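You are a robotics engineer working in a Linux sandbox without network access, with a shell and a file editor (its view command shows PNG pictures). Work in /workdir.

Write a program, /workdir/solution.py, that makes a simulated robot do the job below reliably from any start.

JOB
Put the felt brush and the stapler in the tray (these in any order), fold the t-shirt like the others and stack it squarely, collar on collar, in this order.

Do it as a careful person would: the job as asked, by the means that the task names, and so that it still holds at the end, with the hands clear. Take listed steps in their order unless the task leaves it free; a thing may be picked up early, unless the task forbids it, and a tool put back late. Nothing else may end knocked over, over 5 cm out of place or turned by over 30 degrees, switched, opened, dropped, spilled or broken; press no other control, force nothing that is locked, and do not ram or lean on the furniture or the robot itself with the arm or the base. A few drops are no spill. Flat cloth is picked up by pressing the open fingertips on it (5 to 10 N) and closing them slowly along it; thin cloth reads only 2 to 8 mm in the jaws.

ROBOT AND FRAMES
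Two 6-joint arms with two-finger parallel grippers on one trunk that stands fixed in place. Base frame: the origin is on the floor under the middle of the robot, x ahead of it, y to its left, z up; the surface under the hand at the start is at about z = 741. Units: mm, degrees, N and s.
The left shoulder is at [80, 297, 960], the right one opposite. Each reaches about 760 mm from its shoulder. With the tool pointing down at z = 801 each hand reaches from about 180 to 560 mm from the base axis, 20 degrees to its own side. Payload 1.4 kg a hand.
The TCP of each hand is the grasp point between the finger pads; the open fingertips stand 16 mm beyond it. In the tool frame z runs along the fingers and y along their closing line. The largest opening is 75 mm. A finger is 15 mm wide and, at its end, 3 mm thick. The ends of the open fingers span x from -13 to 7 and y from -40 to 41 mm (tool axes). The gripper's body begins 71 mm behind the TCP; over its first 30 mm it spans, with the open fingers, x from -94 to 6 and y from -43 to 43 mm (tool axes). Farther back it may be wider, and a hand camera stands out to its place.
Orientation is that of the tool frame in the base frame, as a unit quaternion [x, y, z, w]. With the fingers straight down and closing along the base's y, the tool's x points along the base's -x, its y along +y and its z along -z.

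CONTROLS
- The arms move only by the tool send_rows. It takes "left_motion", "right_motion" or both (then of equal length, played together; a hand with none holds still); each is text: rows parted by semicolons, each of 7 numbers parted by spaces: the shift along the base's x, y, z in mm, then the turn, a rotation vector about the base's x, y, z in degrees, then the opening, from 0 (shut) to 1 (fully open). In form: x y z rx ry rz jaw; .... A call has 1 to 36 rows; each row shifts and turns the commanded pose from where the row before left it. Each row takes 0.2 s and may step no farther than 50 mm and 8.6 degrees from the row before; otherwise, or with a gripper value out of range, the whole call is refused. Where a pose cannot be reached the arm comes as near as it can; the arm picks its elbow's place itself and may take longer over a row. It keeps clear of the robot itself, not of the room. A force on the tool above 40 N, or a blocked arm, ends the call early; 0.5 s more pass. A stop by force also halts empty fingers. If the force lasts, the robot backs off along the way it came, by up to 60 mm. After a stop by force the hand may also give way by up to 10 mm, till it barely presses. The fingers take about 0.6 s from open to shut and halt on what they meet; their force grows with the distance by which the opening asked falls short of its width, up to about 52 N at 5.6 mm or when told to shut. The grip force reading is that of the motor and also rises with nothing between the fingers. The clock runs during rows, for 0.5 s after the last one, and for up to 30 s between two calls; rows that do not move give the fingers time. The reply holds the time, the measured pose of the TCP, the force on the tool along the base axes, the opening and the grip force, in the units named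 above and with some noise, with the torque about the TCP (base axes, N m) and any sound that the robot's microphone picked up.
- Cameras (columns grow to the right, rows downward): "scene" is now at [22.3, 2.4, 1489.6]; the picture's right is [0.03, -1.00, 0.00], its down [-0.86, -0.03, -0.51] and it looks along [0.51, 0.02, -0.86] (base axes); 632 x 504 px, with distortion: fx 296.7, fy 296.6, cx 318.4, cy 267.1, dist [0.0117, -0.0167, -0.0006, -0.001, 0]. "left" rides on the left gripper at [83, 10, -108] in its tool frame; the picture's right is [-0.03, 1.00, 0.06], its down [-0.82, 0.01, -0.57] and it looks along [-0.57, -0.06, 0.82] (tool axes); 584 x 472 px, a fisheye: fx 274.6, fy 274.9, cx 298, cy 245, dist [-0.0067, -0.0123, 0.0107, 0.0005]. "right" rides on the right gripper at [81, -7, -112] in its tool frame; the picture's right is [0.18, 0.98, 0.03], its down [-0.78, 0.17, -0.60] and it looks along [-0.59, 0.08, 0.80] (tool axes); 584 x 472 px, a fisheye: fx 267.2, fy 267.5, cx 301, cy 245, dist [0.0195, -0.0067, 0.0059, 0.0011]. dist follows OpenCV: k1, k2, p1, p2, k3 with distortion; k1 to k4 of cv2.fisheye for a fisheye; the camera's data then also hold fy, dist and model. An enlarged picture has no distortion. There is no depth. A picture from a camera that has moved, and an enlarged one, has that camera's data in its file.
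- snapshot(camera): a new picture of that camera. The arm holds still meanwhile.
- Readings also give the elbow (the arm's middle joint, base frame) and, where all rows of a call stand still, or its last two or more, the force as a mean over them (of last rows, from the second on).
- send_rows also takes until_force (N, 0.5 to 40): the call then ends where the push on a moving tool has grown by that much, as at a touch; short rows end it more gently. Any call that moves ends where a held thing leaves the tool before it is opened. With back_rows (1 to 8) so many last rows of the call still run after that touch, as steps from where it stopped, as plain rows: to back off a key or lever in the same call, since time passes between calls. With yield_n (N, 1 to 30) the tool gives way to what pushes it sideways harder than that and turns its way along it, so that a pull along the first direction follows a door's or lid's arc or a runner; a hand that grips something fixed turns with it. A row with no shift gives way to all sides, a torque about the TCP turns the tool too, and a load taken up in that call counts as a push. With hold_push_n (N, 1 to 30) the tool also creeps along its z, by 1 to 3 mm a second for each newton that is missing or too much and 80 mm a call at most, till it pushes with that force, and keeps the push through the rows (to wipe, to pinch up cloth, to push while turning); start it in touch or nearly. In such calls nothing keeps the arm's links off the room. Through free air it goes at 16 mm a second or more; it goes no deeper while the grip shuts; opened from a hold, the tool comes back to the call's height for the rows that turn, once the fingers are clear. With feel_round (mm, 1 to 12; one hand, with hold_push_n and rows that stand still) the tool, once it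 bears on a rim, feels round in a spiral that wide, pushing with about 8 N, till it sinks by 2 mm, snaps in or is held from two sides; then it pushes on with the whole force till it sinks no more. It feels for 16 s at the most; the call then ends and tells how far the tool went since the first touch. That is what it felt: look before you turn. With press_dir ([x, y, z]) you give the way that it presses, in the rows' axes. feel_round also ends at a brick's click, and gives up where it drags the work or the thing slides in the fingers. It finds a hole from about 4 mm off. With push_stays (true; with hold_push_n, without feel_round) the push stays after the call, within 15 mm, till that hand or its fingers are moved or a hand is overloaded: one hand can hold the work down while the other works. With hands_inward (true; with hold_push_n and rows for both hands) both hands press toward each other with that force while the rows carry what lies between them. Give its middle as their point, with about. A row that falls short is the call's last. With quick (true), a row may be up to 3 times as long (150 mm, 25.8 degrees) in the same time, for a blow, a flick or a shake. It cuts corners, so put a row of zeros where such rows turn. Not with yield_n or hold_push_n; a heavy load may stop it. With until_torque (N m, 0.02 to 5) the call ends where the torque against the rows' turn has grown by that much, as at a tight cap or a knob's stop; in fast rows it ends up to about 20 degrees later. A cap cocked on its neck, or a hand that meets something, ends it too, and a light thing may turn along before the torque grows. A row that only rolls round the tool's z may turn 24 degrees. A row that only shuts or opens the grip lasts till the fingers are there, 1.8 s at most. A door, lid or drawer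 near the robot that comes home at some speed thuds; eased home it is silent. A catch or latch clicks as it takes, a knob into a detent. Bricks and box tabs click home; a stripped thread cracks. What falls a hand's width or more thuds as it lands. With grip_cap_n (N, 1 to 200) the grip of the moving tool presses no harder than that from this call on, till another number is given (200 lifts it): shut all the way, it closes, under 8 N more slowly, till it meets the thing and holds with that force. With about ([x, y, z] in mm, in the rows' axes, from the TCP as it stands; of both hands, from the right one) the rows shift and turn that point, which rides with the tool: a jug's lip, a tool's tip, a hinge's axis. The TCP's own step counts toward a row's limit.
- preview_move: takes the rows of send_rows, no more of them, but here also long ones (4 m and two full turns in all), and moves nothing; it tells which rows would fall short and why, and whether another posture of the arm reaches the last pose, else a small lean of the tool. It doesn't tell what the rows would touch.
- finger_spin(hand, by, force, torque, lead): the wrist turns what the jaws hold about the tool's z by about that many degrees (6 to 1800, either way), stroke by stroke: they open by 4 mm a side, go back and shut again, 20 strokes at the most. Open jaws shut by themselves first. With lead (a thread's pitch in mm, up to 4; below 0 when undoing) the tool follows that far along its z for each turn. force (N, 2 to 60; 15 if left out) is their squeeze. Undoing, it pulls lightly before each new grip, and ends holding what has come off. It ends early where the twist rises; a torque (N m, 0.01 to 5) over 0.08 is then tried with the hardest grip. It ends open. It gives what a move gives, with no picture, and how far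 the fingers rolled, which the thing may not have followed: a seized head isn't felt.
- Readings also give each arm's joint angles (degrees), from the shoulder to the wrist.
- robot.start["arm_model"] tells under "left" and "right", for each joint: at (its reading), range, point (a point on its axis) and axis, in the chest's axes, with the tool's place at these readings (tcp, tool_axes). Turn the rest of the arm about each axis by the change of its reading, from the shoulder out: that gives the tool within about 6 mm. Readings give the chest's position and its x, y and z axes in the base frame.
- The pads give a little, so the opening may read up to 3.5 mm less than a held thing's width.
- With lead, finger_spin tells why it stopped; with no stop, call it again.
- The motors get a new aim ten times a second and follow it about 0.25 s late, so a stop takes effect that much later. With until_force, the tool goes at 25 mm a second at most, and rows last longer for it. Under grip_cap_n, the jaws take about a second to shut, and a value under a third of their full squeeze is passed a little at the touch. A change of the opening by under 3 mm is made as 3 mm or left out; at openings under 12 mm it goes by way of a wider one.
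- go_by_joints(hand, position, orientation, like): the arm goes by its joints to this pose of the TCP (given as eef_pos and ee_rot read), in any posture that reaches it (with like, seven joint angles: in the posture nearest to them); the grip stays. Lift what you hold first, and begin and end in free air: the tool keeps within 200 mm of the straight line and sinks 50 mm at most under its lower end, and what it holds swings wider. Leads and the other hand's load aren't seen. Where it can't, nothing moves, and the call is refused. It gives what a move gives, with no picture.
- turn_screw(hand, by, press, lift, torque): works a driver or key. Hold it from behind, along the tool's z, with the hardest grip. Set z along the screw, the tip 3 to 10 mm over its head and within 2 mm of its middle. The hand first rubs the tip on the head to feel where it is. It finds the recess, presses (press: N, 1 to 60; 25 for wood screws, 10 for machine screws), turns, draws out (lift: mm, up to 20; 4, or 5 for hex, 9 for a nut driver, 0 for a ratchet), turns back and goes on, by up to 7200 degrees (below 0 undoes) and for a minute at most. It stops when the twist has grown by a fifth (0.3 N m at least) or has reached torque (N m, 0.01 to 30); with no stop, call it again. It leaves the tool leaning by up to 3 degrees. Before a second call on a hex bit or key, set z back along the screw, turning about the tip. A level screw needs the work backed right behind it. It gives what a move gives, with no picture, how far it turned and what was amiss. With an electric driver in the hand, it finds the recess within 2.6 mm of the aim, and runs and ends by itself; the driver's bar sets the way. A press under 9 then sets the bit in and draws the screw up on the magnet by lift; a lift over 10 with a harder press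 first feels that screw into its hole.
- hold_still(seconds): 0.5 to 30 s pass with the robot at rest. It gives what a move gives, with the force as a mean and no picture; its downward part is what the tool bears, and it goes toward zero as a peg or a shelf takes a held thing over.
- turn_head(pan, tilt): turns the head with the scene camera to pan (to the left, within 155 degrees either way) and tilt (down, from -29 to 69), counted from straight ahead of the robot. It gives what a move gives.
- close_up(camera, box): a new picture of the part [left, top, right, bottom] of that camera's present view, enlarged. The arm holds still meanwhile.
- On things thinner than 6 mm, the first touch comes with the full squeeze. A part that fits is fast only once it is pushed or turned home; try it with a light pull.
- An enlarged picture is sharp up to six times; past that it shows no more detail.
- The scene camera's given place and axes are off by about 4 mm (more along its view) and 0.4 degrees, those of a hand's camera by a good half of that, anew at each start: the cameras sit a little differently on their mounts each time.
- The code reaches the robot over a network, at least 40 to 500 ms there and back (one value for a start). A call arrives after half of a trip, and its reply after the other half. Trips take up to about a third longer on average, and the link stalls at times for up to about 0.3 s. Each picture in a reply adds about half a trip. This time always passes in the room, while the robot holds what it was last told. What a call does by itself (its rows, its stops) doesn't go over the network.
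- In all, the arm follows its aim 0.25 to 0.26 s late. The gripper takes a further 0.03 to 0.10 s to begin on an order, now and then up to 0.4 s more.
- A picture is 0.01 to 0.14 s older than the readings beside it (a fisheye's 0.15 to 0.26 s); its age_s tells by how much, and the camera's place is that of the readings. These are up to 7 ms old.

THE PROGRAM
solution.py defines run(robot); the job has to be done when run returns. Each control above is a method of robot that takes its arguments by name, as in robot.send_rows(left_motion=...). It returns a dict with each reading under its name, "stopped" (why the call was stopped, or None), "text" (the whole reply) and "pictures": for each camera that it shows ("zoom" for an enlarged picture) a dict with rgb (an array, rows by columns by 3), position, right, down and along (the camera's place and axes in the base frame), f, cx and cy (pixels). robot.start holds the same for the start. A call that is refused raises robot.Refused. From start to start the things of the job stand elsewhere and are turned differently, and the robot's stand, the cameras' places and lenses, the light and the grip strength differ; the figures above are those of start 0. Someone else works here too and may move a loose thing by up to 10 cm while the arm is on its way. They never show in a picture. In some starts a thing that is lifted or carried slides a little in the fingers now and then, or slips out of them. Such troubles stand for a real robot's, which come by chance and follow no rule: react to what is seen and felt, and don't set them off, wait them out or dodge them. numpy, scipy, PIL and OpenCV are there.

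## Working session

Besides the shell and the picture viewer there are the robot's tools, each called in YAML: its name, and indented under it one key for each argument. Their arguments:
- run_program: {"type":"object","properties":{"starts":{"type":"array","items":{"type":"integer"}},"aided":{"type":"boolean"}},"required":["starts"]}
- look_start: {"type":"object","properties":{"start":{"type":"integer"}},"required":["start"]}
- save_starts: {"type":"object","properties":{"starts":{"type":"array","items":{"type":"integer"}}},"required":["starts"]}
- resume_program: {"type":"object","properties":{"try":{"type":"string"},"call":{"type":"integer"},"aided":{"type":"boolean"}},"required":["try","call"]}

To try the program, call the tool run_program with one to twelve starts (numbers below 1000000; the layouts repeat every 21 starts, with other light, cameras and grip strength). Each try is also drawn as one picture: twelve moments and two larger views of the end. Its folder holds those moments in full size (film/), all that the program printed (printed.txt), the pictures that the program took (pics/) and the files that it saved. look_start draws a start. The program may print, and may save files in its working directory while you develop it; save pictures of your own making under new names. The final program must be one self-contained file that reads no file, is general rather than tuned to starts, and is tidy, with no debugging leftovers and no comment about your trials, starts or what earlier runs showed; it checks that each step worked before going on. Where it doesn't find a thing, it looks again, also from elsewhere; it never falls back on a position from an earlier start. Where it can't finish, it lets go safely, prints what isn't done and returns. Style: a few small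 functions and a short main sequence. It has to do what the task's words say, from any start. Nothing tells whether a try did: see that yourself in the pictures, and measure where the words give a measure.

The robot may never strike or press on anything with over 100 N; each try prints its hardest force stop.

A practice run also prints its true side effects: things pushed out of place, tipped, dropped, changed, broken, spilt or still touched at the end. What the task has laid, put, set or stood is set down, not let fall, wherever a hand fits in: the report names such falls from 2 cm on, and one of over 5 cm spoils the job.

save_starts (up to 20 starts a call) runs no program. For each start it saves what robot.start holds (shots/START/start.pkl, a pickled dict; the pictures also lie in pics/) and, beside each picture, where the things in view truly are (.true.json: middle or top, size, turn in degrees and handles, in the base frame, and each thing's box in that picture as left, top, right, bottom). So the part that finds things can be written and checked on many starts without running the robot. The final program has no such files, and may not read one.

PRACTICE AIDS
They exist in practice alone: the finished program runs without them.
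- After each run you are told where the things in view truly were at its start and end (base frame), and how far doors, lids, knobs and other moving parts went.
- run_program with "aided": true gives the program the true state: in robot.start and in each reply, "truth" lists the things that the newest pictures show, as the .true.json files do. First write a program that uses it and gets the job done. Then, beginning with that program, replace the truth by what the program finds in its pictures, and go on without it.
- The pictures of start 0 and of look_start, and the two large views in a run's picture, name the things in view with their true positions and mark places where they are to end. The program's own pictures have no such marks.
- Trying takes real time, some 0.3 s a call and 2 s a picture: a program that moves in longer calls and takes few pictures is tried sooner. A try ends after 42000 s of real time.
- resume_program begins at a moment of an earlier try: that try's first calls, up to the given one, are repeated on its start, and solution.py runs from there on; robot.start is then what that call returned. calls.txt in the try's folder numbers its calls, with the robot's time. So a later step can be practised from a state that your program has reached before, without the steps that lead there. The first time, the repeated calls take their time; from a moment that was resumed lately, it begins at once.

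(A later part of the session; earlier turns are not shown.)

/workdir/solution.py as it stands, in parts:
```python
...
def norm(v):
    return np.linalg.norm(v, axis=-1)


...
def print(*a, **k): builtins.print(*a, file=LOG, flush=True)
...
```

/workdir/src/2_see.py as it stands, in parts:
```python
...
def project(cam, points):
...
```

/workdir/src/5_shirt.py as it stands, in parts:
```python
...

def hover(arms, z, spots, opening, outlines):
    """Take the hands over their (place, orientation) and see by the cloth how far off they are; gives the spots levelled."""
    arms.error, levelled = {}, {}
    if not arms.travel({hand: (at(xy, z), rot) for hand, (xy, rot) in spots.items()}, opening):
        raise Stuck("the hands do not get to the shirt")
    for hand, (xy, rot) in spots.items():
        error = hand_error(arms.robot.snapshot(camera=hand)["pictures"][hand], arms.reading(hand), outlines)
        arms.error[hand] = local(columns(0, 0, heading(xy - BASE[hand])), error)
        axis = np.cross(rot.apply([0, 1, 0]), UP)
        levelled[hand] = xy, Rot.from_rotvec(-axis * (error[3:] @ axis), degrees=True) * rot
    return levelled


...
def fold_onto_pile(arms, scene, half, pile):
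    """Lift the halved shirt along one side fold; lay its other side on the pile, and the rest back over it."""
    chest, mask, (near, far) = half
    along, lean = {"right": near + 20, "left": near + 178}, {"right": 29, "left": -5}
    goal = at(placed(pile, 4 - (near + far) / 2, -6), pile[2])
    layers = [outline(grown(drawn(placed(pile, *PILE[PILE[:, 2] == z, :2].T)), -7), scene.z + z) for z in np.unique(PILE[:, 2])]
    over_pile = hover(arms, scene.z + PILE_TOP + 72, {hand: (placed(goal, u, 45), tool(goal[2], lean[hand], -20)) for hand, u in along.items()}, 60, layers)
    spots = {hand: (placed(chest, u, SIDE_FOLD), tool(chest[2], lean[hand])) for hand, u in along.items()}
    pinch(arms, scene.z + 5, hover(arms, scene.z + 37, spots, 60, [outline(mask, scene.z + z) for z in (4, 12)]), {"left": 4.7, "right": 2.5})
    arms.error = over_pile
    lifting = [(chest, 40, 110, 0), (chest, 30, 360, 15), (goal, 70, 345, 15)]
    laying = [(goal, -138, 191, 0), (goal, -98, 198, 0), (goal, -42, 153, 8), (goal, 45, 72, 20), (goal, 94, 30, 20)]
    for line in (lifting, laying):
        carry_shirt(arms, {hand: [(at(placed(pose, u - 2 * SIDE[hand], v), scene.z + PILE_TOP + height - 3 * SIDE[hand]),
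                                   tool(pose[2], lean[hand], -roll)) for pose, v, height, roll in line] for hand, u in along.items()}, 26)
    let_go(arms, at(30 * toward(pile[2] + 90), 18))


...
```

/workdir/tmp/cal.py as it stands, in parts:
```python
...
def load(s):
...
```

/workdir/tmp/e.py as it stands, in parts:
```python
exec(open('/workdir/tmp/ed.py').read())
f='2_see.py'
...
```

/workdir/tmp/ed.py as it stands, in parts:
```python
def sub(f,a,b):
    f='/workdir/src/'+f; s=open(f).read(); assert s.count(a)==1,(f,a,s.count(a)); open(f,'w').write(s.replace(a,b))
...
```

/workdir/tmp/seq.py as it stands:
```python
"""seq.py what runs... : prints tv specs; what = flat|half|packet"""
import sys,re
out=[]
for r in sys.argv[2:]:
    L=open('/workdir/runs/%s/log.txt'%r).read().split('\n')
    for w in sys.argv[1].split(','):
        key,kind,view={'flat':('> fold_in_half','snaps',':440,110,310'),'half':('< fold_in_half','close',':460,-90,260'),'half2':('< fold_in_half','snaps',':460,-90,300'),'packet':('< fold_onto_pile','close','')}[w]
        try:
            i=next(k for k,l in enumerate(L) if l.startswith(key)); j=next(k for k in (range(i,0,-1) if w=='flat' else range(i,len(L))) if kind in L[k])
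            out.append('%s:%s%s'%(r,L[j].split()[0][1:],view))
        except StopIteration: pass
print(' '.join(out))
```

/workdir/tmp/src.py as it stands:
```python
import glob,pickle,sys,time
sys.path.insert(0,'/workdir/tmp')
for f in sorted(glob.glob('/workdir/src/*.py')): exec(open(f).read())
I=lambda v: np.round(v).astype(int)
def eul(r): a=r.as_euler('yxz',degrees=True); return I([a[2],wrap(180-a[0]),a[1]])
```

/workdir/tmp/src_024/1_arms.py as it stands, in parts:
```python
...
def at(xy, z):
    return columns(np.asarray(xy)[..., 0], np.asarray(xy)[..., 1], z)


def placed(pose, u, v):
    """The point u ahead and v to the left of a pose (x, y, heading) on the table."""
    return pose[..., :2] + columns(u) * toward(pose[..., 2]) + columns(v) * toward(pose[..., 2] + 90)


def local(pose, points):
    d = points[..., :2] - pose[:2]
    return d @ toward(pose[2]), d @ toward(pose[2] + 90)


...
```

```bash
cd /workdir; grep -A14 Traceback runs/026_start274/log.txt | head -3; grep -B12 "^ValueError" runs/026_start274/log.txt | head -14; cat dev/fake.py | head -40; for r in runs/026_*; do echo ${r: -3} $(sed -n '/^> pinch/,/^< pinch/p' $r/log.txt | grep " n1 " | grep -o "| [lr] \|w[0-9.]* " | tr -d '|\n'); done; python3 tmp/tv.py tmp/b.png 4 380 $(python3 tmp/seq.py half2 $(ls runs | grep ^026_))
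```

```text
Traceback (most recent call last):
  File "solution.py", line 948, in fold_and_stack
    fold_onto_pile(arms, scene, half, pile.pose)
  File "solution.py", line 203, in move
    poses = spread({hand: [(self.reading(hand), self.rot(hand))] + [(p - self.drift(hand, p), r) for p, r in path]
                                                                         ~~~~~~~~~~^^^^^^^^^
  File "solution.py", line 181, in drift
    return at(placed(columns(0, 0, heading(place[:2] - BASE[hand])), *self.error.get(hand, (0, 0))), 0)
              ~~~~~~^^^^^^^^^^^^^^^^^^^^^^^^^^^^^^^^^^^^^^^^^^^^^^^^^^^^^^^^^^^^^^^^^^^^^^^^^^^^^^^
  File "solution.py", line 54, in placed
    return pose[..., :2] + columns(u) * toward(pose[..., 2]) + columns(v) * toward(pose[..., 2] + 90)
                                                               ~~~~~~~^^^
  File "solution.py", line 41, in columns
    return np.stack(np.broadcast_arrays(*values), -1).astype(float)
           ~~~~~~~~~~~~~~~~~~~~~~~~~~~~~~~~~~~~~~~~~~~~~~~~~^^^^^^^
ValueError: setting an array element with a sequence.
--
"""Kinematic stand-in for the robot: catches crashes and unreachable rows before a real try."""
import sys, pickle, json, importlib.util, numpy as np
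from scipy.spatial.transform import Rotation as Rot
class Fake:
    class Refused(Exception): pass
    def __init__(s, n):
        s.start = pickle.load(open(f'/workdir/shots/{n}/start.pkl', 'rb'))
        s.start['truth'] = json.load(open(f'/workdir/shots/{n}/pics/000_scene.true.json'))['things']
        s.st = dict(s.start); s.st['text'] = ''
    def turn_head(s, **k): return dict(s.st)
    def snapshot(s, **k): return dict(s.st)
    def close_up(s, **k): return dict(s.st)
    def send_rows(s, left_motion=None, right_motion=None, **k):
        for h, m in (('left', left_motion), ('right', right_motion)):
            if not m: continue
            R = np.array([[float(v) for v in r.split()] for r in m.split(';')])
            assert len(R) <= 36 and np.linalg.norm(R[:, :3], axis=1).max() <= 50 and np.linalg.norm(R[:, 3:6], axis=1).max() <= 8.6
            q = Rot.from_quat(s.st[h + '_ee_rot'])
            for r in R: q = Rot.from_rotvec(r[3:6], degrees=True) * q
            s.st[h + '_ee_rot'] = q.as_quat(); s.st[h + '_eef_pos'] = s.st[h + '_eef_pos'] + R[:, :3].sum(0); s.st[h + '_width'] = max(4, R[-1, 6] * 75)
        s.st['t'] += .2 * len(R) + .7
        return dict(s.st)
spec = importlib.util.spec_from_file_location('sol', '/workdir/solution.py'); sol = importlib.util.module_from_spec(spec); spec.loader.exec_module(sol)
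for n in sys.argv[1:]:
    print('=====', n); sol.START = int(n); sol.run(Fake(int(n) % 21))
189 l w3.0 r w3.6 l w6.0 r w6.4
198 l w3.4 r w4.3 l w6.0 r w6.9
218 l w3.0 r w3.0 l w5.5 r w6.7
227 l w3.4 r w3.3 l w6.3 r w3.8
243 l w3.9 r w3.6 l w4.9 r w7.0
274 l w3.6 r w5.1 l w5.3 r w7.0
300 l w3.8 r w3.7 l w6.4 r w4.7
329 l w3.8 r w3.6 l w5.5 r w7.0
346 l w3.1 r w3.4 l w5.6 r w6.2
351 l w3.6 r w3.3 l w6.0 r w6.0
352 l w2.6 r w3.6 l w5.0 r w4.6
355 l w5.1 r w3.4 l w5.3 r w6.8
```

View /workdir/tmp/b.png

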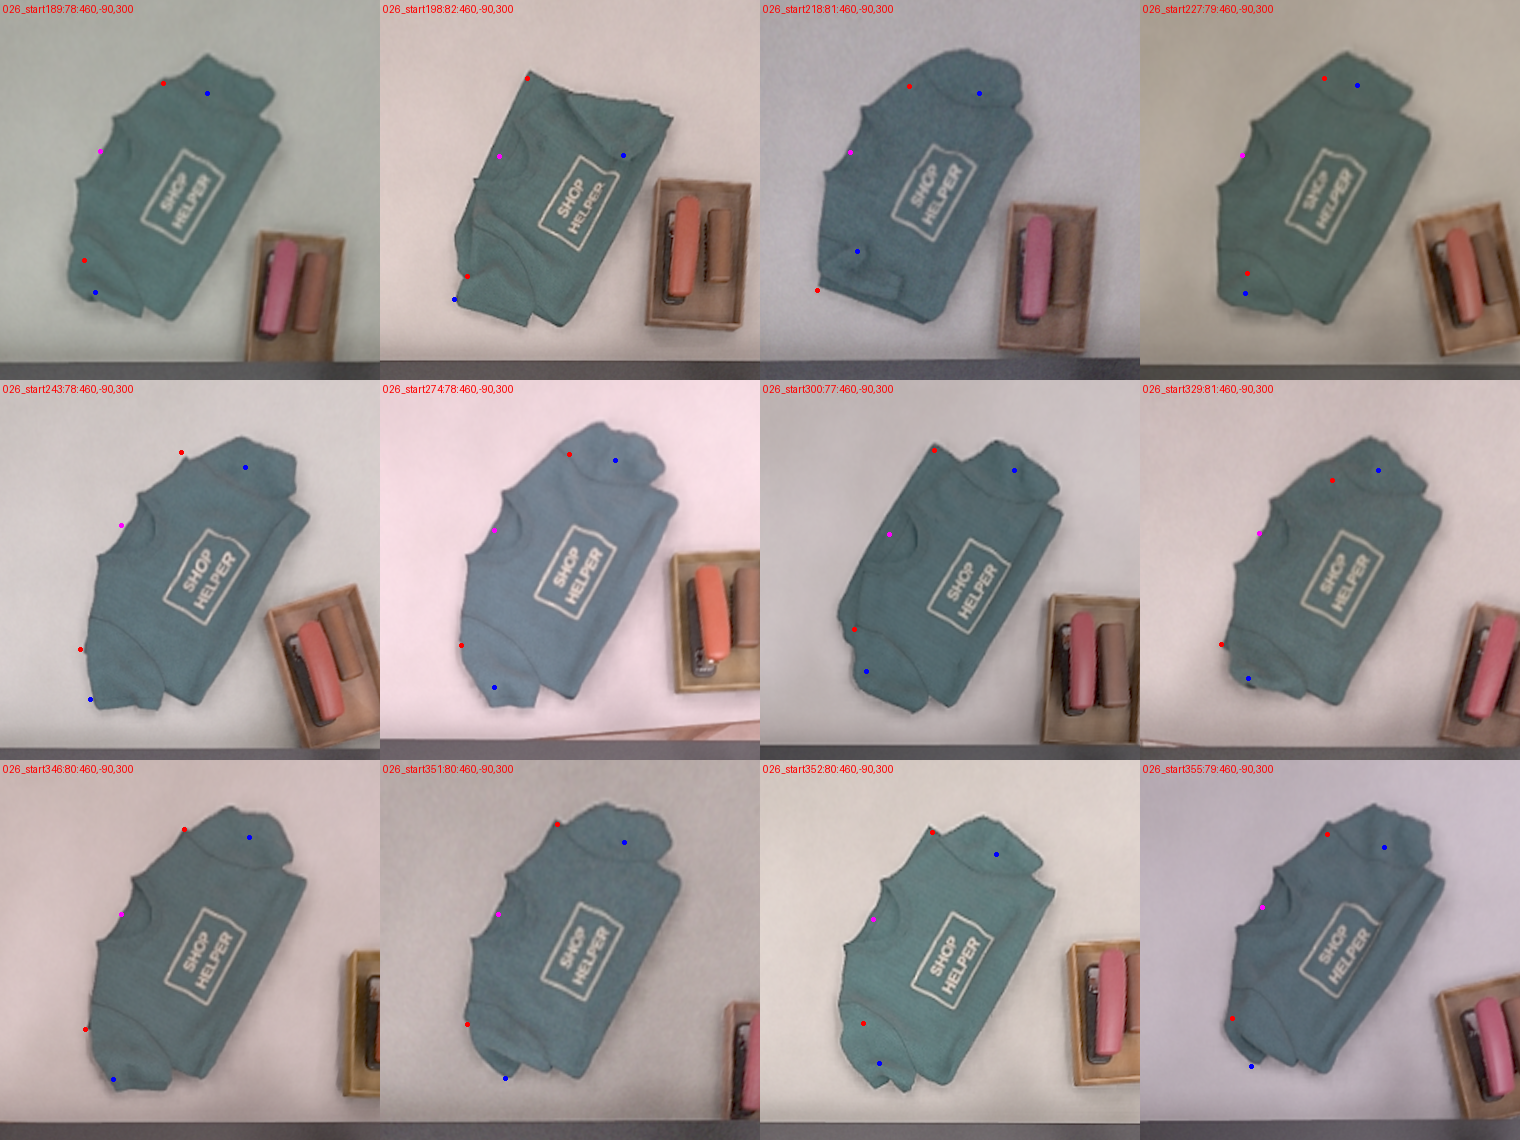

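```bash
cd /workdir && python3 - <<'EOF'
exec(open('/workdir/tmp/ed.py').read())
sub('5_shirt.py','    over_pile = hover(arms,','    hover(arms,')
sub('5_shirt.py','''60, layers)
''','''60, layers)
    error_over_pile = arms.error
''')
sub('5_shirt.py','arms.error = over_pile','arms.error = error_over_pile')
EOF
cat > dev/smoke.py <<'EOF'
"""smoke.py RUN: runs solution.py on ideal kinematics with the pictures of an earlier run (crash test only)."""
import sys, os, pickle, re, numpy as np
from scipy.spatial.transform import Rotation as Rot
d='/workdir/runs/'+sys.argv[1]; L=open(d+'/log.txt').read().split('\n')
Q={k:[int(l.split()[0][1:]) for l in L if k in l] for k in ('snaps scene','close scene','snaps left','snaps right')}
class Fake:
    class Refused(Exception): pass
    def __init__(s):
        s.start = pickle.load(open('/workdir/shots/0/start.pkl', 'rb')); s.st = dict(s.start, text='', stopped=None); s.n=0; s.last={}
    def pic(s, key, name):
        n=next((n for n in Q[key] if n>s.last.get(key,0)),Q[key][-1]); s.last[key]=s.n=n
        return dict(s.st, pictures={name: pickle.load(open(d+'/cam%03d.pkl'%n,'rb'))})
    def turn_head(s, **k): return dict(s.st)
    hold_still=turn_head
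    def snapshot(s, camera): return s.pic('snaps '+camera, camera)
    def close_up(s, camera, box): return s.pic('close '+camera, 'zoom')
    def send_rows(s, left_motion=None, right_motion=None, **k):
        cloth=s.n>=int([l for l in L[:next(i for i,l in enumerate(L) if l.startswith('> fold_in'))] if 'snaps' in l][-1].split()[0][1:])
        for h, m in (('left', left_motion), ('right', right_motion)):
            if not m: continue
            R = np.array([[float(v) for v in r.split()] for r in m.split(';')])
            assert len(R) <= 36 and np.linalg.norm(R[:, :3], axis=1).max() <= 50 and np.linalg.norm(R[:, 3:6], axis=1).max() <= 8.6 and 0<=R[:,6].min() and R[:,6].max()<=1
            q = Rot.from_quat(s.st[h + '_ee_rot'])
            for r in R: q = Rot.from_rotvec(r[3:6], degrees=True) * q
            s.st[h + '_ee_rot'] = q.as_quat(); s.st[h + '_eef_pos'] = s.st[h + '_eef_pos'] + R[:, :3].sum(0); s.st[h + '_width'] = max(6 if cloth else 38, R[-1, 6] * 75)
            s.st[h+'_force']=np.array([0,0,k.get('hold_push_n',0)])
            if 'hold_push_n' in k: s.st[h + '_eef_pos'][2]=Z+16
        s.st['t'] += .2 * len(R) + .7
        return dict(s.st)
Z=float(re.findall(r'\d+',next(l for l in L if l.startswith('> pinch')))[0])
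os.makedirs('/tmp/smoke_start'+sys.argv[1].split('start')[1],exist_ok=True); os.chdir('/tmp/smoke_start'+sys.argv[1].split('start')[1])
G={}; exec(compile(open('/workdir/solution.py').read(),'/workdir/solution.py','exec'),G); G['run'](Fake())
if os.path.exists('log.txt'): print(*[l[:90] for l in open('log.txt').read().split('\n') if re.match('< (fold_|return|fetch)|Not done|\w*Error',l)],sep='\n')
EOF
./build.sh all && time python3 dev/smoke.py 024_start274
```

```text
1048 solution.py
< fold_in_half [447 -106 62.0] cpu0.5
Not done: folding and stacking the t-shirt (the pile could not be brought back to its plac/workdir/dev/smoke.py:33: SyntaxWarning: invalid escape sequence '\w'
  if os.path.exists('log.txt'): print(*[l[:90] for l in open('log.txt').read().split('\n') if re.match('< (fold_|return|fetch)|Not done|\w*Error',l)],sep='\n')

real	0m26.933s
user	0m27.729s
sys	0m1.960s
```

```bash
cd /workdir && sed -i "s/re.match('< (fold/re.match(r'< (fold/" dev/smoke.py && python3 dev/smoke.py 026_start274; sed -n '/^> fold_onto/,/^< fold_onto/p' /tmp/smoke_start274/log.txt | grep send_ | sed 's/ r[0-9]* send_//; s/F\[[^]]*\]//g' | cut -c1-150
```

```text
< fold_in_half [447 -106 62.0] cpu0.5
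< fetch_pile None cpu2.7
< fold_onto_pile None cpu0.8
Not done: folding and stacking the t-shirt (the pile could not be brought back to its plac
  #92 t166.2 | l n27 [386 315 857] R(76,-5,-20)  w60.0 | r n27 [349 162 857] R(76,29,-20)  w60.0 
  #95 t173.7 | l n34 [405 23.1 780] R(62,-5,-0)  w60.0 | r n34 [330 -116 780] R(62,29,0)  w60.0 
  #98 t175.0 | l n3 [396 23.4 748] R(62,-5,0)  w60.0 | r n3 [322 -120 748] R(62,29,-0)  w60.0 
  #99 t176.3 | l n3 [396 23.4 743] R(62,-5,0)  w60.0 | r n3 [322 -120 745] R(62,29,-0)  w60.0 
  #100 t177.6 | l n3 [396 23.4 743] R(62,-5,0)  w60.0 | r n3 [322 -120 745] R(62,29,-0)  w60.0 
  #101 t178.5 | l n1 [396 23.4 743] R(62,-5,0)  w6.0 | r n1 [322 -120 745] R(62,29,-0)  w6.0 
  #102 t179.6 | l n2 [396 23.4 788] R(62,-5,0)  w6.0 | r n2 [322 -120 790] R(62,29,-0)  w6.0 
  #103 t186.1 | l n29 [360 314 1127] R(73,2,-35)  w6.0 | r n29 [324 177 1133] R(70,50,-19)  w6.0 
  #106 t191.6 | l n24 [337 320 812] R(76,-5,-20)  w6.0 | r n24 [300 183 818] R(76,29,-20)  w6.0 
  #109 t192.5 | l n1 [329 322 816] R(76,-5,-20)  w20.0 | r n1 [293 184 822] R(76,29,-20)  w20.0 
  #110 t193.8 | l n3 [308 327 830] R(76,-5,-20)  w42.0 | r n3 [271 190 836] R(76,29,-20)  w42.0 
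  #111 t195.1 | r n3 [263 181 897] R(76,29,-20)  w42.0 
  #112 t201.2 | r n27 [177 -563 945] R(-60,-0,-0)  w45.0 
  #113 t202.5 | l n3 [302 330 893] R(76,-5,-20)  w42.0 
  #114 t205.8 | l n13 [174 556 945] R(60,-0,-0)  w45.0 
```

run_program:
  starts: [243,218,189,198,300,227,274,346,351,352,355,329]
  aided: true

```text
start 243: the program ran to its end; ended at 391 s after 167 calls; force stops 1, the hardest at 40 N; side effects: none; picture: runs/027_start243/film.png
truly, at the start (base frame, mm): felt brush middle [549.0, -239.0, 761.0], turned 39.0 degrees; tray top [307.0, -300.0, 750.0], turned 107.0 degrees; stapler middle [668.0, 548.0, 761.0], turned -70.0 degrees; t-shirt middle [443.0, 119.0, 747.0], its own corners (two of the hem, then the upper outer ends) [[175.0, 290.0, 746.0], [273.0, 50.0, 761.0], [578.0, -152.0, 747.0], [558.0, 396.0, 747.0]], the middle of its top edge [665.0, 126.0, 746.0], 100% lying open; tray middle [307.0, -300.0, 760.0], turned -73.0 degrees; folded t-shirt middle [370.0, 547.0, 776.0], turned -93.0 degrees; folded t-shirt middle [379.0, 545.0, 755.0], turned -96.0 degrees
truly, at the end (base frame, mm): felt brush middle [341.0, -310.0, 766.0], turned 15.0 degrees; tray top [307.0, -300.0, 750.0], turned 107.0 degrees; stapler middle [296.0, -272.0, 766.0], turned -161.0 degrees; t-shirt middle [386.0, 540.0, 803.0], its own corners (two of the hem, then the upper outer ends) [[446.0, 551.0, 802.0], [499.0, 495.0, 788.0], [443.0, 579.0, 787.0], [436.0, 504.0, 804.0]], the middle of its top edge [507.0, 542.0, 786.0], 26% lying open; folded t-shirt middle [388.0, 542.0, 776.0], turned -87.0 degrees; folded t-shirt middle [394.0, 542.0, 755.0], turned -89.0 degrees; stapler arm middle [295.0, -272.0, 792.0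], turned to -0.0 degrees (shut 0.0, open 9.0); tray middle [307.0, -300.0, 760.0], turned -73.0 degrees
truly, parts that move: stapler arm turns from 0 (shut) to 9 (open) degrees: -0 at the start, -0 to -0 on the way, -0 at the end

start 218: the program ran to its end; ended at 379 s after 163 calls; force stops 1, the hardest at 40 N; side effects: none; picture: runs/027_start218/film.png
truly, at the start (base frame, mm): felt brush middle [531.0, -222.0, 750.0], turned 85.0 degrees; tray top [312.0, -240.0, 737.0], turned 85.0 degrees; stapler middle [680.0, 580.0, 748.0], turned -128.0 degrees; t-shirt middle [465.0, 131.0, 735.0], its own corners (two of the hem, then the upper outer ends) [[222.0, 334.0, 734.0], [193.0, -29.0, 735.0], [574.0, -146.0, 734.0], [568.0, 283.0, 761.0]], the middle of its top edge [686.0, 119.0, 734.0], 100% lying open; folded t-shirt middle [355.0, 572.0, 763.0], turned -95.0 degrees; folded t-shirt middle [364.0, 572.0, 742.0], turned -98.0 degrees; tray middle [312.0, -240.0, 746.0], turned -95.0 degrees
truly, at the end (base frame, mm): felt brush middle [329.0, -265.0, 755.0], turned -2.0 degrees; tray top [312.0, -240.0, 737.0], turned 85.0 degrees; stapler middle [320.0, -214.0, 753.0], turned 178.0 degrees; t-shirt middle [351.0, 561.0, 789.0], its own corners (two of the hem, then the upper outer ends) [[447.0, 577.0, 775.0], [482.0, 498.0, 772.0], [406.0, 588.0, 774.0], [373.0, 537.0, 788.0]], the middle of its top edge [461.0, 561.0, 784.0], 26% lying open; folded t-shirt middle [353.0, 562.0, 763.0], turned -82.0 degrees; folded t-shirt middle [362.0, 571.0, 742.0], turned -82.0 degrees; tray middle [312.0, -240.0, 746.0], turned -95.0 degrees; stapler arm middle [319.0, -214.0, 779.0], turned to -0.0 degrees (shut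 0.0, open 9.0)
truly, parts that move: stapler arm turns from 0 (shut) to 9 (open) degrees: -0 at the start, -0 to -0 on the way, -0 at the end

start 189: the program ran to its end; ended at 372 s after 157 calls; force stops 1, the hardest at 45 N; side effects: none; picture: runs/027_start189/film.png
truly, at the start (base frame, mm): felt brush middle [469.0, -278.0, 758.0], turned 26.0 degrees; tray top [276.0, -249.0, 746.0], turned 84.0 degrees; stapler middle [596.0, 554.0, 756.0], turned -151.0 degrees; t-shirt middle [444.0, 127.0, 744.0], its own corners (two of the hem, then the upper outer ends) [[192.0, 322.0, 743.0], [333.0, 53.0, 763.0], [549.0, -156.0, 743.0], [585.0, 391.0, 743.0]], the middle of its top edge [663.0, 110.0, 743.0], 98% lying open; folded t-shirt middle [331.0, 526.0, 772.0], turned -85.0 degrees; folded t-shirt middle [343.0, 537.0, 751.0], turned -88.0 degrees; tray middle [276.0, -249.0, 756.0], turned -96.0 degrees; stapler arm middle [595.0, 553.0, 780.0], turned to -0.0 degrees (shut 0.0, open 9.0)
truly, at the end (base frame, mm): felt brush middle [291.0, -274.0, 764.0], turned -6.0 degrees; tray top [276.0, -249.0, 746.0], turned 84.0 degrees; stapler middle [291.0, -220.0, 762.0], turned 172.0 degrees; t-shirt middle [335.0, 532.0, 796.0], its own corners (two of the hem, then the upper outer ends) [[407.0, 585.0, 784.0], [429.0, 520.0, 784.0], [369.0, 533.0, 783.0], [365.0, 528.0, 795.0]], the middle of its top edge [459.0, 538.0, 782.0], 27% lying open; folded t-shirt middle [338.0, 532.0, 772.0], turned -86.0 degrees; folded t-shirt middle [350.0, 535.0, 751.0], turned -86.0 degrees; tray middle [276.0, -249.0, 756.0], turned -96.0 degrees; stapler arm middle [289.0, -220.0, 786.0], turned to -0.0 degrees (shut 0.0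, open 9.0)
truly, parts that move: stapler arm turns from 0 (shut) to 9 (open) degrees: -0 at the start, -0 to -0 on the way, -0 at the end

start 198: the program ran to its end; ended at 356 s after 157 calls; force stops 1, the hardest at 40 N; side effects: none; picture: runs/027_start198/film.png
truly, at the start (base frame, mm): felt brush middle [551.0, -324.0, 749.0], turned 50.0 degrees; tray top [355.0, -290.0, 738.0], turned 86.0 degrees; stapler middle [675.0, 454.0, 749.0], turned 138.0 degrees; t-shirt middle [469.0, 120.0, 736.0], its own corners (two of the hem, then the upper outer ends) [[210.0, 284.0, 735.0], [220.0, -76.0, 736.0], [500.0, 38.0, 752.0], [592.0, 387.0, 734.0]], the middle of its top edge [696.0, 117.0, 735.0], 95% lying open; folded t-shirt middle [398.0, 513.0, 764.0], turned -70.0 degrees; folded t-shirt middle [406.0, 526.0, 744.0], turned -73.0 degrees; tray middle [355.0, -290.0, 748.0], turned -94.0 degrees
truly, at the end (base frame, mm): felt brush middle [367.0, -321.0, 755.0], turned -4.0 degrees; tray top [355.0, -290.0, 738.0], turned 86.0 degrees; stapler middle [355.0, -261.0, 755.0], turned 178.0 degrees; t-shirt middle [377.0, 503.0, 787.0], its own corners (two of the hem, then the upper outer ends) [[469.0, 535.0, 776.0], [536.0, 458.0, 763.0], [382.0, 507.0, 776.0], [429.0, 493.0, 780.0]], the middle of its top edge [486.0, 533.0, 785.0], 30% lying open; folded t-shirt middle [393.0, 509.0, 764.0], turned -72.0 degrees; folded t-shirt middle [401.0, 512.0, 744.0], turned -72.0 degrees; stapler arm middle [353.0, -261.0, 780.0], turned to -0.0 degrees (shut 0.0, open 9.0); tray middle [355.0, -290.0, 748.0], turned -94.0 degrees
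truly, parts that move: stapler arm turns from 0 (shut) to 9 (open) degrees: -0 at the start, -0 to -0 on the way, -0 at the end

start 300: the program ran to its end; ended at 423 s after 193 calls; force stops 0; side effects: none; picture: runs/027_start300/film.png
truly, at the start (base frame, mm): felt brush middle [582.0, -325.0, 762.0], turned -147.0 degrees; tray top [299.0, -313.0, 748.0], turned 87.0 degrees; stapler middle [679.0, 411.0, 759.0], turned 176.0 degrees; t-shirt middle [435.0, 77.0, 747.0], its own corners (two of the hem, then the upper outer ends) [[178.0, 264.0, 745.0], [179.0, -100.0, 746.0], [567.0, -188.0, 745.0], [539.0, 217.0, 765.0]], the middle of its top edge [660.0, 87.0, 745.0], 97% lying open; folded t-shirt middle [405.0, 501.0, 775.0], turned -93.0 degrees; folded t-shirt middle [414.0, 501.0, 754.0], turned -96.0 degrees; tray middle [299.0, -313.0, 757.0], turned -93.0 degrees
truly, at the end (base frame, mm): felt brush middle [302.0, -342.0, 766.0], turned -178.0 degrees; tray top [299.0, -313.0, 748.0], turned 87.0 degrees; stapler middle [307.0, -284.0, 764.0], turned -177.0 degrees; t-shirt middle [406.0, 495.0, 800.0], its own corners (two of the hem, then the upper outer ends) [[537.0, 553.0, 788.0], [503.0, 457.0, 786.0], [395.0, 526.0, 786.0], [439.0, 486.0, 802.0]], the middle of its top edge [514.0, 462.0, 795.0], 27% lying open; folded t-shirt middle [419.0, 488.0, 775.0], turned -96.0 degrees; folded t-shirt middle [424.0, 480.0, 754.0], turned -95.0 degrees; tray middle [299.0, -313.0, 757.0], turned -93.0 degrees; stapler arm middle [306.0, -284.0, 788.0], turned to -0.0 degrees (shut 0.0, open 9.0)
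truly, parts that move: stapler arm turns from 0 (shut) to 9 (open) degrees: -0 at the start, -0 to -0 on the way, -0 at the end

start 227: the program ran to its end; ended at 421 s after 197 calls; force stops 0; side effects: none; picture: runs/027_start227/film.png
truly, at the start (base frame, mm): felt brush middle [496.0, -263.0, 751.0], turned -75.0 degrees; tray top [321.0, -313.0, 740.0], turned 102.0 degrees; stapler middle [639.0, 417.0, 750.0], turned 172.0 degrees; t-shirt middle [427.0, 102.0, 738.0], its own corners (two of the hem, then the upper outer ends) [[294.0, 167.0, 750.0], [178.0, -96.0, 737.0], [571.0, -161.0, 738.0], [531.0, 386.0, 737.0]], the middle of its top edge [648.0, 120.0, 736.0], 100% lying open; folded t-shirt middle [257.0, 479.0, 766.0], turned -92.0 degrees; folded t-shirt middle [267.0, 477.0, 745.0], turned -94.0 degrees; tray middle [321.0, -313.0, 749.0], turned -78.0 degrees; stapler arm middle [638.0, 417.0, 775.0], turned to -0.0 degrees (shut 0.0, open 9.0)
truly, at the end (base frame, mm): felt brush middle [332.0, -337.0, 756.0], turned -163.0 degrees; tray top [321.0, -313.0, 740.0], turned 102.0 degrees; stapler middle [317.0, -290.0, 755.0], turned -164.0 degrees; t-shirt middle [299.0, 480.0, 786.0], its own corners (two of the hem, then the upper outer ends) [[380.0, 527.0, 779.0], [386.0, 423.0, 781.0], [355.0, 500.0, 777.0], [329.0, 459.0, 791.0]], the middle of its top edge [429.0, 479.0, 777.0], 31% lying open; folded t-shirt middle [308.0, 464.0, 766.0], turned -92.0 degrees; folded t-shirt middle [308.0, 456.0, 745.0], turned -90.0 degrees; stapler arm middle [316.0, -290.0, 780.0], turned to -0.0 degrees (shut 0.0, open 9.0); tray middle [321.0, -313.0, 749.0], turned -78.0 degrees
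truly, parts that move: stapler arm turns from 0 (shut) to 9 (open) degrees: -0 at the start, -0 to -0 on the way, -0 at the end

start 274: the program ran to its end; ended at 300 s after 146 calls; force stops 0; side effects: none; picture: runs/027_start274/film.png
truly, at the start (base frame, mm): felt brush middle [534.0, -300.0, 761.0], turned -70.0 degrees; tray top [372.0, -333.0, 749.0], turned 93.0 degrees; stapler middle [725.0, 380.0, 761.0], turned -60.0 degrees; t-shirt middle [488.0, 68.0, 747.0], its own corners (two of the hem, then the upper outer ends) [[213.0, 228.0, 746.0], [245.0, -136.0, 747.0], [638.0, -194.0, 747.0], [590.0, 353.0, 747.0]], the middle of its top edge [711.0, 88.0, 746.0], 100% lying open; folded t-shirt middle [382.0, 477.0, 775.0], turned -68.0 degrees; folded t-shirt middle [391.0, 490.0, 755.0], turned -70.0 degrees; tray middle [372.0, -333.0, 758.0], turned -87.0 degrees
truly, at the end (base frame, mm): felt brush middle [388.0, -360.0, 766.0], turned 2.0 degrees; tray top [372.0, -333.0, 749.0], turned 93.0 degrees; stapler middle [368.0, -300.0, 766.0], turned 4.0 degrees; t-shirt middle [388.0, 463.0, 800.0], its own corners (two of the hem, then the upper outer ends) [[473.0, 514.0, 787.0], [508.0, 449.0, 787.0], [429.0, 505.0, 787.0], [422.0, 443.0, 809.0]], the middle of its top edge [507.0, 496.0, 787.0], 28% lying open; folded t-shirt middle [395.0, 463.0, 775.0], turned -73.0 degrees; folded t-shirt middle [404.0, 470.0, 755.0], turned -73.0 degrees; stapler arm middle [369.0, -300.0, 793.0], turned to -0.0 degrees (shut 0.0, open 9.0); tray middle [372.0, -333.0, 758.0], turned -87.0 degrees
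truly, parts that move: stapler arm turns from 0 (shut) to 9 (open) degrees: -0 at the start, -0 to -0 on the way, -0 at the end

start 346: the program ran to its end; ended at 307 s after 147 calls; force stops 0; side effects: none; picture: runs/027_start346/film.png
truly, at the start (base frame, mm): felt brush middle [543.0, -346.0, 757.0], turned 172.0 degrees; tray top [339.0, -413.0, 745.0], turned 88.0 degrees; stapler middle [739.0, 298.0, 756.0], turned -154.0 degrees; t-shirt middle [489.0, -9.0, 742.0], its own corners (two of the hem, then the upper outer ends) [[236.0, 182.0, 741.0], [223.0, -182.0, 743.0], [606.0, -288.0, 742.0], [625.0, 261.0, 742.0]], the middle of its top edge [713.0, -17.0, 741.0], 100% lying open; tray middle [339.0, -413.0, 755.0], turned -92.0 degrees; folded t-shirt middle [414.0, 384.0, 771.0], turned -87.0 degrees; folded t-shirt middle [427.0, 391.0, 750.0], turned -90.0 degrees
truly, at the end (base frame, mm): felt brush middle [345.0, -444.0, 762.0], turned -180.0 degrees; tray top [339.0, -413.0, 745.0], turned 89.0 degrees; stapler middle [346.0, -389.0, 761.0], turned -180.0 degrees; t-shirt middle [414.0, 370.0, 798.0], its own corners (two of the hem, then the upper outer ends) [[507.0, 430.0, 783.0], [499.0, 380.0, 782.0], [426.0, 403.0, 782.0], [448.0, 355.0, 797.0]], the middle of its top edge [540.0, 359.0, 783.0], 27% lying open; stapler arm middle [345.0, -389.0, 787.0], turned to -0.0 degrees (shut 0.0, open 9.0); tray middle [339.0, -413.0, 755.0], turned -91.0 degrees; folded t-shirt middle [431.0, 371.0, 771.0], turned -83.0 degrees; folded t-shirt middle [440.0, 376.0, 750.0], turned -83.0 degrees
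truly, parts that move: stapler arm turns from 0 (shut) to 9 (open) degrees: -0 at the start, -0 to -0 on the way, -0 at the end

start 351: the program ran to its end; ended at 341 s after 166 calls; force stops 0; side effects: none; picture: runs/027_start351/film.png
truly, at the start (base frame, mm): felt brush middle [532.0, -402.0, 755.0], turned 22.0 degrees; tray top [265.0, -404.0, 743.0], turned 88.0 degrees; stapler middle [616.0, 319.0, 754.0], turned -177.0 degrees; t-shirt middle [457.0, -16.0, 742.0], its own corners (two of the hem, then the upper outer ends) [[405.0, 54.0, 757.0], [171.0, -158.0, 742.0], [545.0, -299.0, 741.0], [609.0, 246.0, 741.0]], the middle of its top edge [674.0, -38.0, 740.0], 95% lying open; folded t-shirt middle [352.0, 367.0, 769.0], turned -98.0 degrees; folded t-shirt middle [362.0, 368.0, 749.0], turned -100.0 degrees; tray middle [265.0, -404.0, 752.0], turned -92.0 degrees; stapler arm middle [614.0, 319.0, 779.0], turned to -0.0 degrees (shut 0.0, open 9.0)
truly, at the end (base frame, mm): felt brush middle [263.0, -424.0, 760.0], turned 0.0 degrees; tray top [265.0, -404.0, 743.0], turned 88.0 degrees; stapler middle [268.0, -369.0, 759.0], turned 180.0 degrees; t-shirt middle [343.0, 356.0, 794.0], its own corners (two of the hem, then the upper outer ends) [[411.0, 395.0, 788.0], [447.0, 307.0, 781.0], [384.0, 355.0, 781.0], [378.0, 336.0, 790.0]], the middle of its top edge [465.0, 348.0, 782.0], 29% lying open; stapler arm middle [267.0, -369.0, 784.0], turned to -0.0 degrees (shut 0.0, open 9.0); tray middle [265.0, -404.0, 752.0], turned -92.0 degrees; folded t-shirt middle [356.0, 353.0, 769.0], turned -92.0 degrees; folded t-shirt middle [368.0, 356.0, 749.0], turned -90.0 degrees
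truly, parts that move: stapler arm turns from 0 (shut) to 9 (open) degrees: -0 at the start, -0 to -0 on the way, -0 at the end

start 352: the program ran to its end; ended at 481 s after 200 calls; force stops 0; side effects: none; picture: runs/027_start352/film.png
truly, at the start (base frame, mm): felt brush middle [565.0, -353.0, 754.0], turned -7.0 degrees; tray top [359.0, -362.0, 742.0], turned 94.0 degrees; stapler middle [606.0, 424.0, 754.0], turned -133.0 degrees; t-shirt middle [469.0, 34.0, 740.0], its own corners (two of the hem, then the upper outer ends) [[203.0, 206.0, 739.0], [217.0, -158.0, 740.0], [607.0, -236.0, 740.0], [586.0, 313.0, 740.0]], the middle of its top edge [693.0, 42.0, 739.0], 100% lying open; folded t-shirt middle [347.0, 418.0, 768.0], turned -110.0 degrees; folded t-shirt middle [357.0, 422.0, 748.0], turned -113.0 degrees; tray middle [359.0, -362.0, 751.0], turned -86.0 degrees; stapler arm middle [604.0, 423.0, 781.0], turned to -0.0 degrees (shut 0.0, open 9.0)
truly, at the end (base frame, mm): felt brush middle [387.0, -387.0, 761.0], turned 1.0 degrees; tray top [359.0, -362.0, 742.0], turned 94.0 degrees; stapler middle [356.0, -331.0, 759.0], turned -176.0 degrees; t-shirt middle [326.0, 426.0, 791.0], its own corners (two of the hem, then the upper outer ends) [[417.0, 418.0, 780.0], [427.0, 336.0, 779.0], [366.0, 431.0, 780.0], [344.0, 401.0, 783.0]], the middle of its top edge [443.0, 400.0, 784.0], 29% lying open; folded t-shirt middle [331.0, 423.0, 768.0], turned -106.0 degrees; folded t-shirt middle [333.0, 421.0, 748.0], turned -109.0 degrees; stapler arm middle [354.0, -331.0, 786.0], turned to -0.0 degrees (shut 0.0, open 9.0); tray middle [359.0, -362.0, 751.0], turned -86.0 degrees
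truly, parts that move: stapler arm turns from 0 (shut) to 9 (open) degrees: -0 at the start, -0 to -0 on the way, -0 at the end

start 355: the program ran to its end; ended at 358 s after 166 calls; force stops 0; side effects: none; picture: runs/027_start355/film.png
truly, at the start (base frame, mm): felt brush middle [597.0, -273.0, 757.0], turned 92.0 degrees; tray top [294.0, -349.0, 745.0], turned 103.0 degrees; stapler middle [512.0, 428.0, 756.0], turned -79.0 degrees; t-shirt middle [436.0, 59.0, 744.0], its own corners (two of the hem, then the upper outer ends) [[367.0, 157.0, 759.0], [172.0, -119.0, 745.0], [560.0, -211.0, 742.0], [554.0, 338.0, 743.0]], the middle of its top edge [654.0, 64.0, 742.0], 95% lying open; folded t-shirt middle [321.0, 465.0, 771.0], turned -90.0 degrees; folded t-shirt middle [330.0, 467.0, 750.0], turned -93.0 degrees; stapler arm middle [512.0, 427.0, 781.0], turned to -0.0 degrees (shut 0.0, open 9.0); tray middle [294.0, -349.0, 754.0], turned -77.0 degrees
truly, at the end (base frame, mm): felt brush middle [309.0, -378.0, 762.0], turned -166.0 degrees; tray top [293.0, -349.0, 745.0], turned 103.0 degrees; stapler middle [282.0, -329.0, 761.0], turned 15.0 degrees; t-shirt middle [323.0, 468.0, 799.0], its own corners (two of the hem, then the upper outer ends) [[390.0, 497.0, 794.0], [431.0, 427.0, 783.0], [350.0, 478.0, 783.0], [358.0, 441.0, 800.0]], the middle of its top edge [442.0, 451.0, 784.0], 27% lying open; folded t-shirt middle [328.0, 459.0, 771.0], turned -95.0 degrees; folded t-shirt middle [335.0, 453.0, 750.0], turned -96.0 degrees; stapler arm middle [283.0, -329.0, 786.0], turned to -0.0 degrees (shut 0.0, open 9.0); tray middle [293.0, -349.0, 754.0], turned -77.0 degrees
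truly, parts that move: stapler arm turns from 0 (shut) to 9 (open) degrees: -0 at the start, -0 to -0 on the way, -0 at the end

start 329: the program ran to its end; ended at 340 s after 164 calls; force stops 0; side effects: none; picture: runs/027_start329/film.png
truly, at the start (base frame, mm): felt brush middle [513.0, -377.0, 754.0], turned -51.0 degrees; tray top [288.0, -357.0, 742.0], turned 76.0 degrees; stapler middle [782.0, 330.0, 754.0], turned -162.0 degrees; t-shirt middle [487.0, 31.0, 739.0], its own corners (two of the hem, then the upper outer ends) [[249.0, 241.0, 739.0], [208.0, -121.0, 740.0], [582.0, -256.0, 740.0], [644.0, 290.0, 740.0]], the middle of its top edge [709.0, 6.0, 739.0], 100% lying open; tray middle [288.0, -357.0, 751.0], turned -104.0 degrees
truly, at the end (base frame, mm): felt brush middle [291.0, -387.0, 759.0], turned -17.0 degrees; tray top [288.0, -357.0, 742.0], turned 76.0 degrees; stapler middle [300.0, -331.0, 759.0], turned 165.0 degrees; t-shirt middle [460.0, 446.0, 792.0], its own corners (two of the hem, then the upper outer ends) [[549.0, 469.0, 780.0], [561.0, 406.0, 780.0], [470.0, 483.0, 779.0], [483.0, 413.0, 794.0]], the middle of its top edge [577.0, 422.0, 784.0], 26% lying open; stapler arm middle [298.0, -331.0, 785.0], turned to -0.0 degrees (shut 0.0, open 9.0); tray middle [288.0, -357.0, 751.0], turned -104.0 degrees; folded t-shirt middle [471.0, 438.0, 768.0], turned -95.0 degrees; folded t-shirt middle [481.0, 439.0, 747.0], turned -94.0 degrees
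truly, parts that move: stapler arm turns from 0 (shut) to 9 (open) degrees: -0 at the start, -0 to -0 on the way, -0 at the end
```

```bash
cd /workdir && cp -r src tmp/src_027; cat > tmp/pk.py <<'EOF'
"""pk.py RUN [which: 0 after fold, 1 at end] [starts]: packets in the true pile frame (collar up) + edge measures"""
import sys,pickle,glob
exec(open('/workdir/tmp/src.py').read())
from PIL import Image, ImageDraw
which=int(sys.argv[2]) if len(sys.argv)>2 else 0; S=370; R=170; ims=[]
print('start: near far right left (pile -122 122 -107 107) | fill | neck u v | top')
for d in sorted(glob.glob('/workdir/runs/%s_start*'%sys.argv[1])):
    if sys.argv[3:] and d.split('start')[1] not in sys.argv[3:]: continue
    L=open(d+'/log.txt').read().split('\n')
    try: i=next(k for k,l in enumerate(L) if l.startswith('< fold_onto'))
    except StopIteration: print(d[-4:],'no fold'); continue
    n=int([l for l in L[i:] if 'close' in l][-which].split()[0][1:]); c=pickle.load(open(d+'/cam%03d.pkl'%n,'rb'))
    T=c['truth']; p=max([t for t in T if t['name']=='folded t-shirt'],key=lambda t:t['centre'][2]); sh=[t for t in T if t['name']=='t-shirt'][0]
    P=np.array([*p['centre'][:2],p['yaw']+90.]); top=p['centre'][2]+10.5
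    u,v=np.meshgrid(np.linspace(R,-R,S),np.linspace(R,-R,S),indexing='ij'); uv=project(c,at(placed(P,u,v),top+12)).astype(np.float32)
    J=cv2.remap(c['rgb'],uv[...,0],uv[...,1],cv2.INTER_LINEAR); J=Image.fromarray(np.uint8(np.clip(J*(125/np.median(J[100:270,100:270,1])),0,255))); D=ImageDraw.Draw(J)
    px=lambda u,v:((R-v)*S/2/R,(R-u)*S/2/R)
    D.rectangle([*px(122,107.5),*px(-122,-107.5)],outline='yellow'); D.text((3,3),d[-12:],fill='red')
    key=[k for k in sh if 'top' in k and 'edge' in k or 'neck' in k or 'middle' in k][0]
    for q,col in zip(sh['own_corners']+[sh[key]],('red','orange','blue','cyan','magenta')):
        x,y=px(*local(P,np.array(q))); D.ellipse([x-2,y-2,x+2,y+2],fill=col)
    ims.append(J); print(d[-4:],'neck',I(local(P,np.array(sh[key]))),'mid',I(local(P,np.array(sh['centre']))),'top %d'%(sh['top_z']-top),'corners',*[I(local(P,np.array(q))) for q in sh['corners']])
C=min(4,len(ims)); W=Image.new('RGB',(S*C,S*((len(ims)+C-1)//C)))
for k,i in enumerate(ims): W.paste(i,(S*(k%C),S*(k//C)))
W.save('/workdir/tmp/a.png')
EOF
sed -i "/^print('start: near/d" tmp/pk.py; python3 tmp/pk.py 027 0; python3 tmp/hang2.py 027
```

```text
t189 neck [117  -1] mid [-4  1] top 39 corners [-111   97] [-117  -77] [ 118 -104] [104  95]
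t198 neck [93 -6] mid [-18  -1] top 41 corners [-124   95] [-119 -104] [ 123 -110] [ 92 106]
t218 neck [109 -12] mid [0 0] top 51 corners [-109   98] [-101  -78] [ 105 -119] [ 98 100]
t227 neck [119  18] mid [-9 14] top 35 corners [-124  119] [-127  -72] [ 112 -106] [104 121]
t243 neck [118  -3] mid [-2  0] top 50 corners [-109   91] [-107  -68] [ 119 -106] [ 98 109]
t274 neck [117  -3] mid [-6  2] top 45 corners [-107  100] [-128  -66] [  98 -120] [110 100]
run  leans | hemL hemR slvR slvL neck: (u, down) table -> hang
189 56 11 d126/158| 152, -34>149, 56, 13 | 146, 249>162,278, 26 |  90, 286>118,346,-46 |  91, -98> 93,142, 36 | 206, 106>190, 91, 22 |
198 53  9 d114/157| 154,-100>165, 91, 43 | 237, 227>207,208, 44 |  10, 185> 91,341,-45 | 132,-150>119,129, 36 | 198, 108>177, 80, 21 |
218 58 19 d124/158| 191,-101>176, 68, 53 | 209, 257>213,230, 73 |  79, 287>148,345, -2 |  96, -46>103,137, 51 | 201, 100>190, 65, 52 |
227 50  2 d161/158| 172, -72>178, 50, 18 | 156, 270>191,256, 26 | 123, 290>161,342,-12 | 120, -85>126,131, 31 | 227, 106>228, 68, 20 |
243 55 12 d99/158| 141, -99>125, 83, 37 | 191, 257>173,226, 66 |  95, 317>130,346,  3 | 142,-103>115,141, 45 | 221, 108>189, 75, 37 |
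274 51  5 d140/158| 187, -85>188, 63, 23 | 201, 271>201,247, 17 |  96, 300>126,339,-25 | 103,-141>119,143, 43 | 217, 103>210, 66, 11 |
300 50  1 d151/158| 178, -48>196, 23,  9 | 209, 278>184,274,  0 |  97, 293> 67,343,-25 | 110, -84>117,127, 17 | 202, 111>194, 89, -6 |
329 49 -1 d144/158| 143, -55>162, 63,  8 | 196, 265>186,262,  2 | 106, 283> 83,342,-16 | 104, -90>104,137, 22 | 216, 104>200, 82,  0 |
346 49 -2 d125/157| 178, -75>170, 44, 10 | 191, 279>161,279, 16 |  98, 321> 84,342,-37 |  99,-127>104,123, 40 | 222, 105>202, 90, -2 |
351 48  2 d129/157| 132, -66>130, 53,  2 | 152, 271>180,257,  9 |  79, 291>111,341,-57 |  74,-125>106,136, 27 | 207, 106>189, 72, -2 |
352 54  9 d133/158| 156, -50>173, 78, 18 | 211, 262>213,250, 18 |  95, 292>126,343,-30 |  96,-109>107,145, 33 | 216, 100>203, 72,  9 |
355 49  6 d149/157| 154, -77>153, 67,  8 | 194, 270>194,261, 28 |  94, 289>116,343,-35 | 102,-118>113,147, 25 | 217, 102>212, 78, 14 |Traceback (most recent call last):
  File "/workdir/tmp/pk.py", line 12, in <module>
    T=c['truth']; p=max([t for t in T if t['name']=='folded t-shirt'],key=lambda t:t['centre'][2]); sh=[t for t in T if t['name']=='t-shirt'][0]
                    ~~~^^^^^^^^^^^^^^^^^^^^^^^^^^^^^^^^^^^^^^^^^^^^^^^^^^^^^^^^^^^^^^^^^^^^^^^^^^^
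ValueError: max() iterable argument is empty
```

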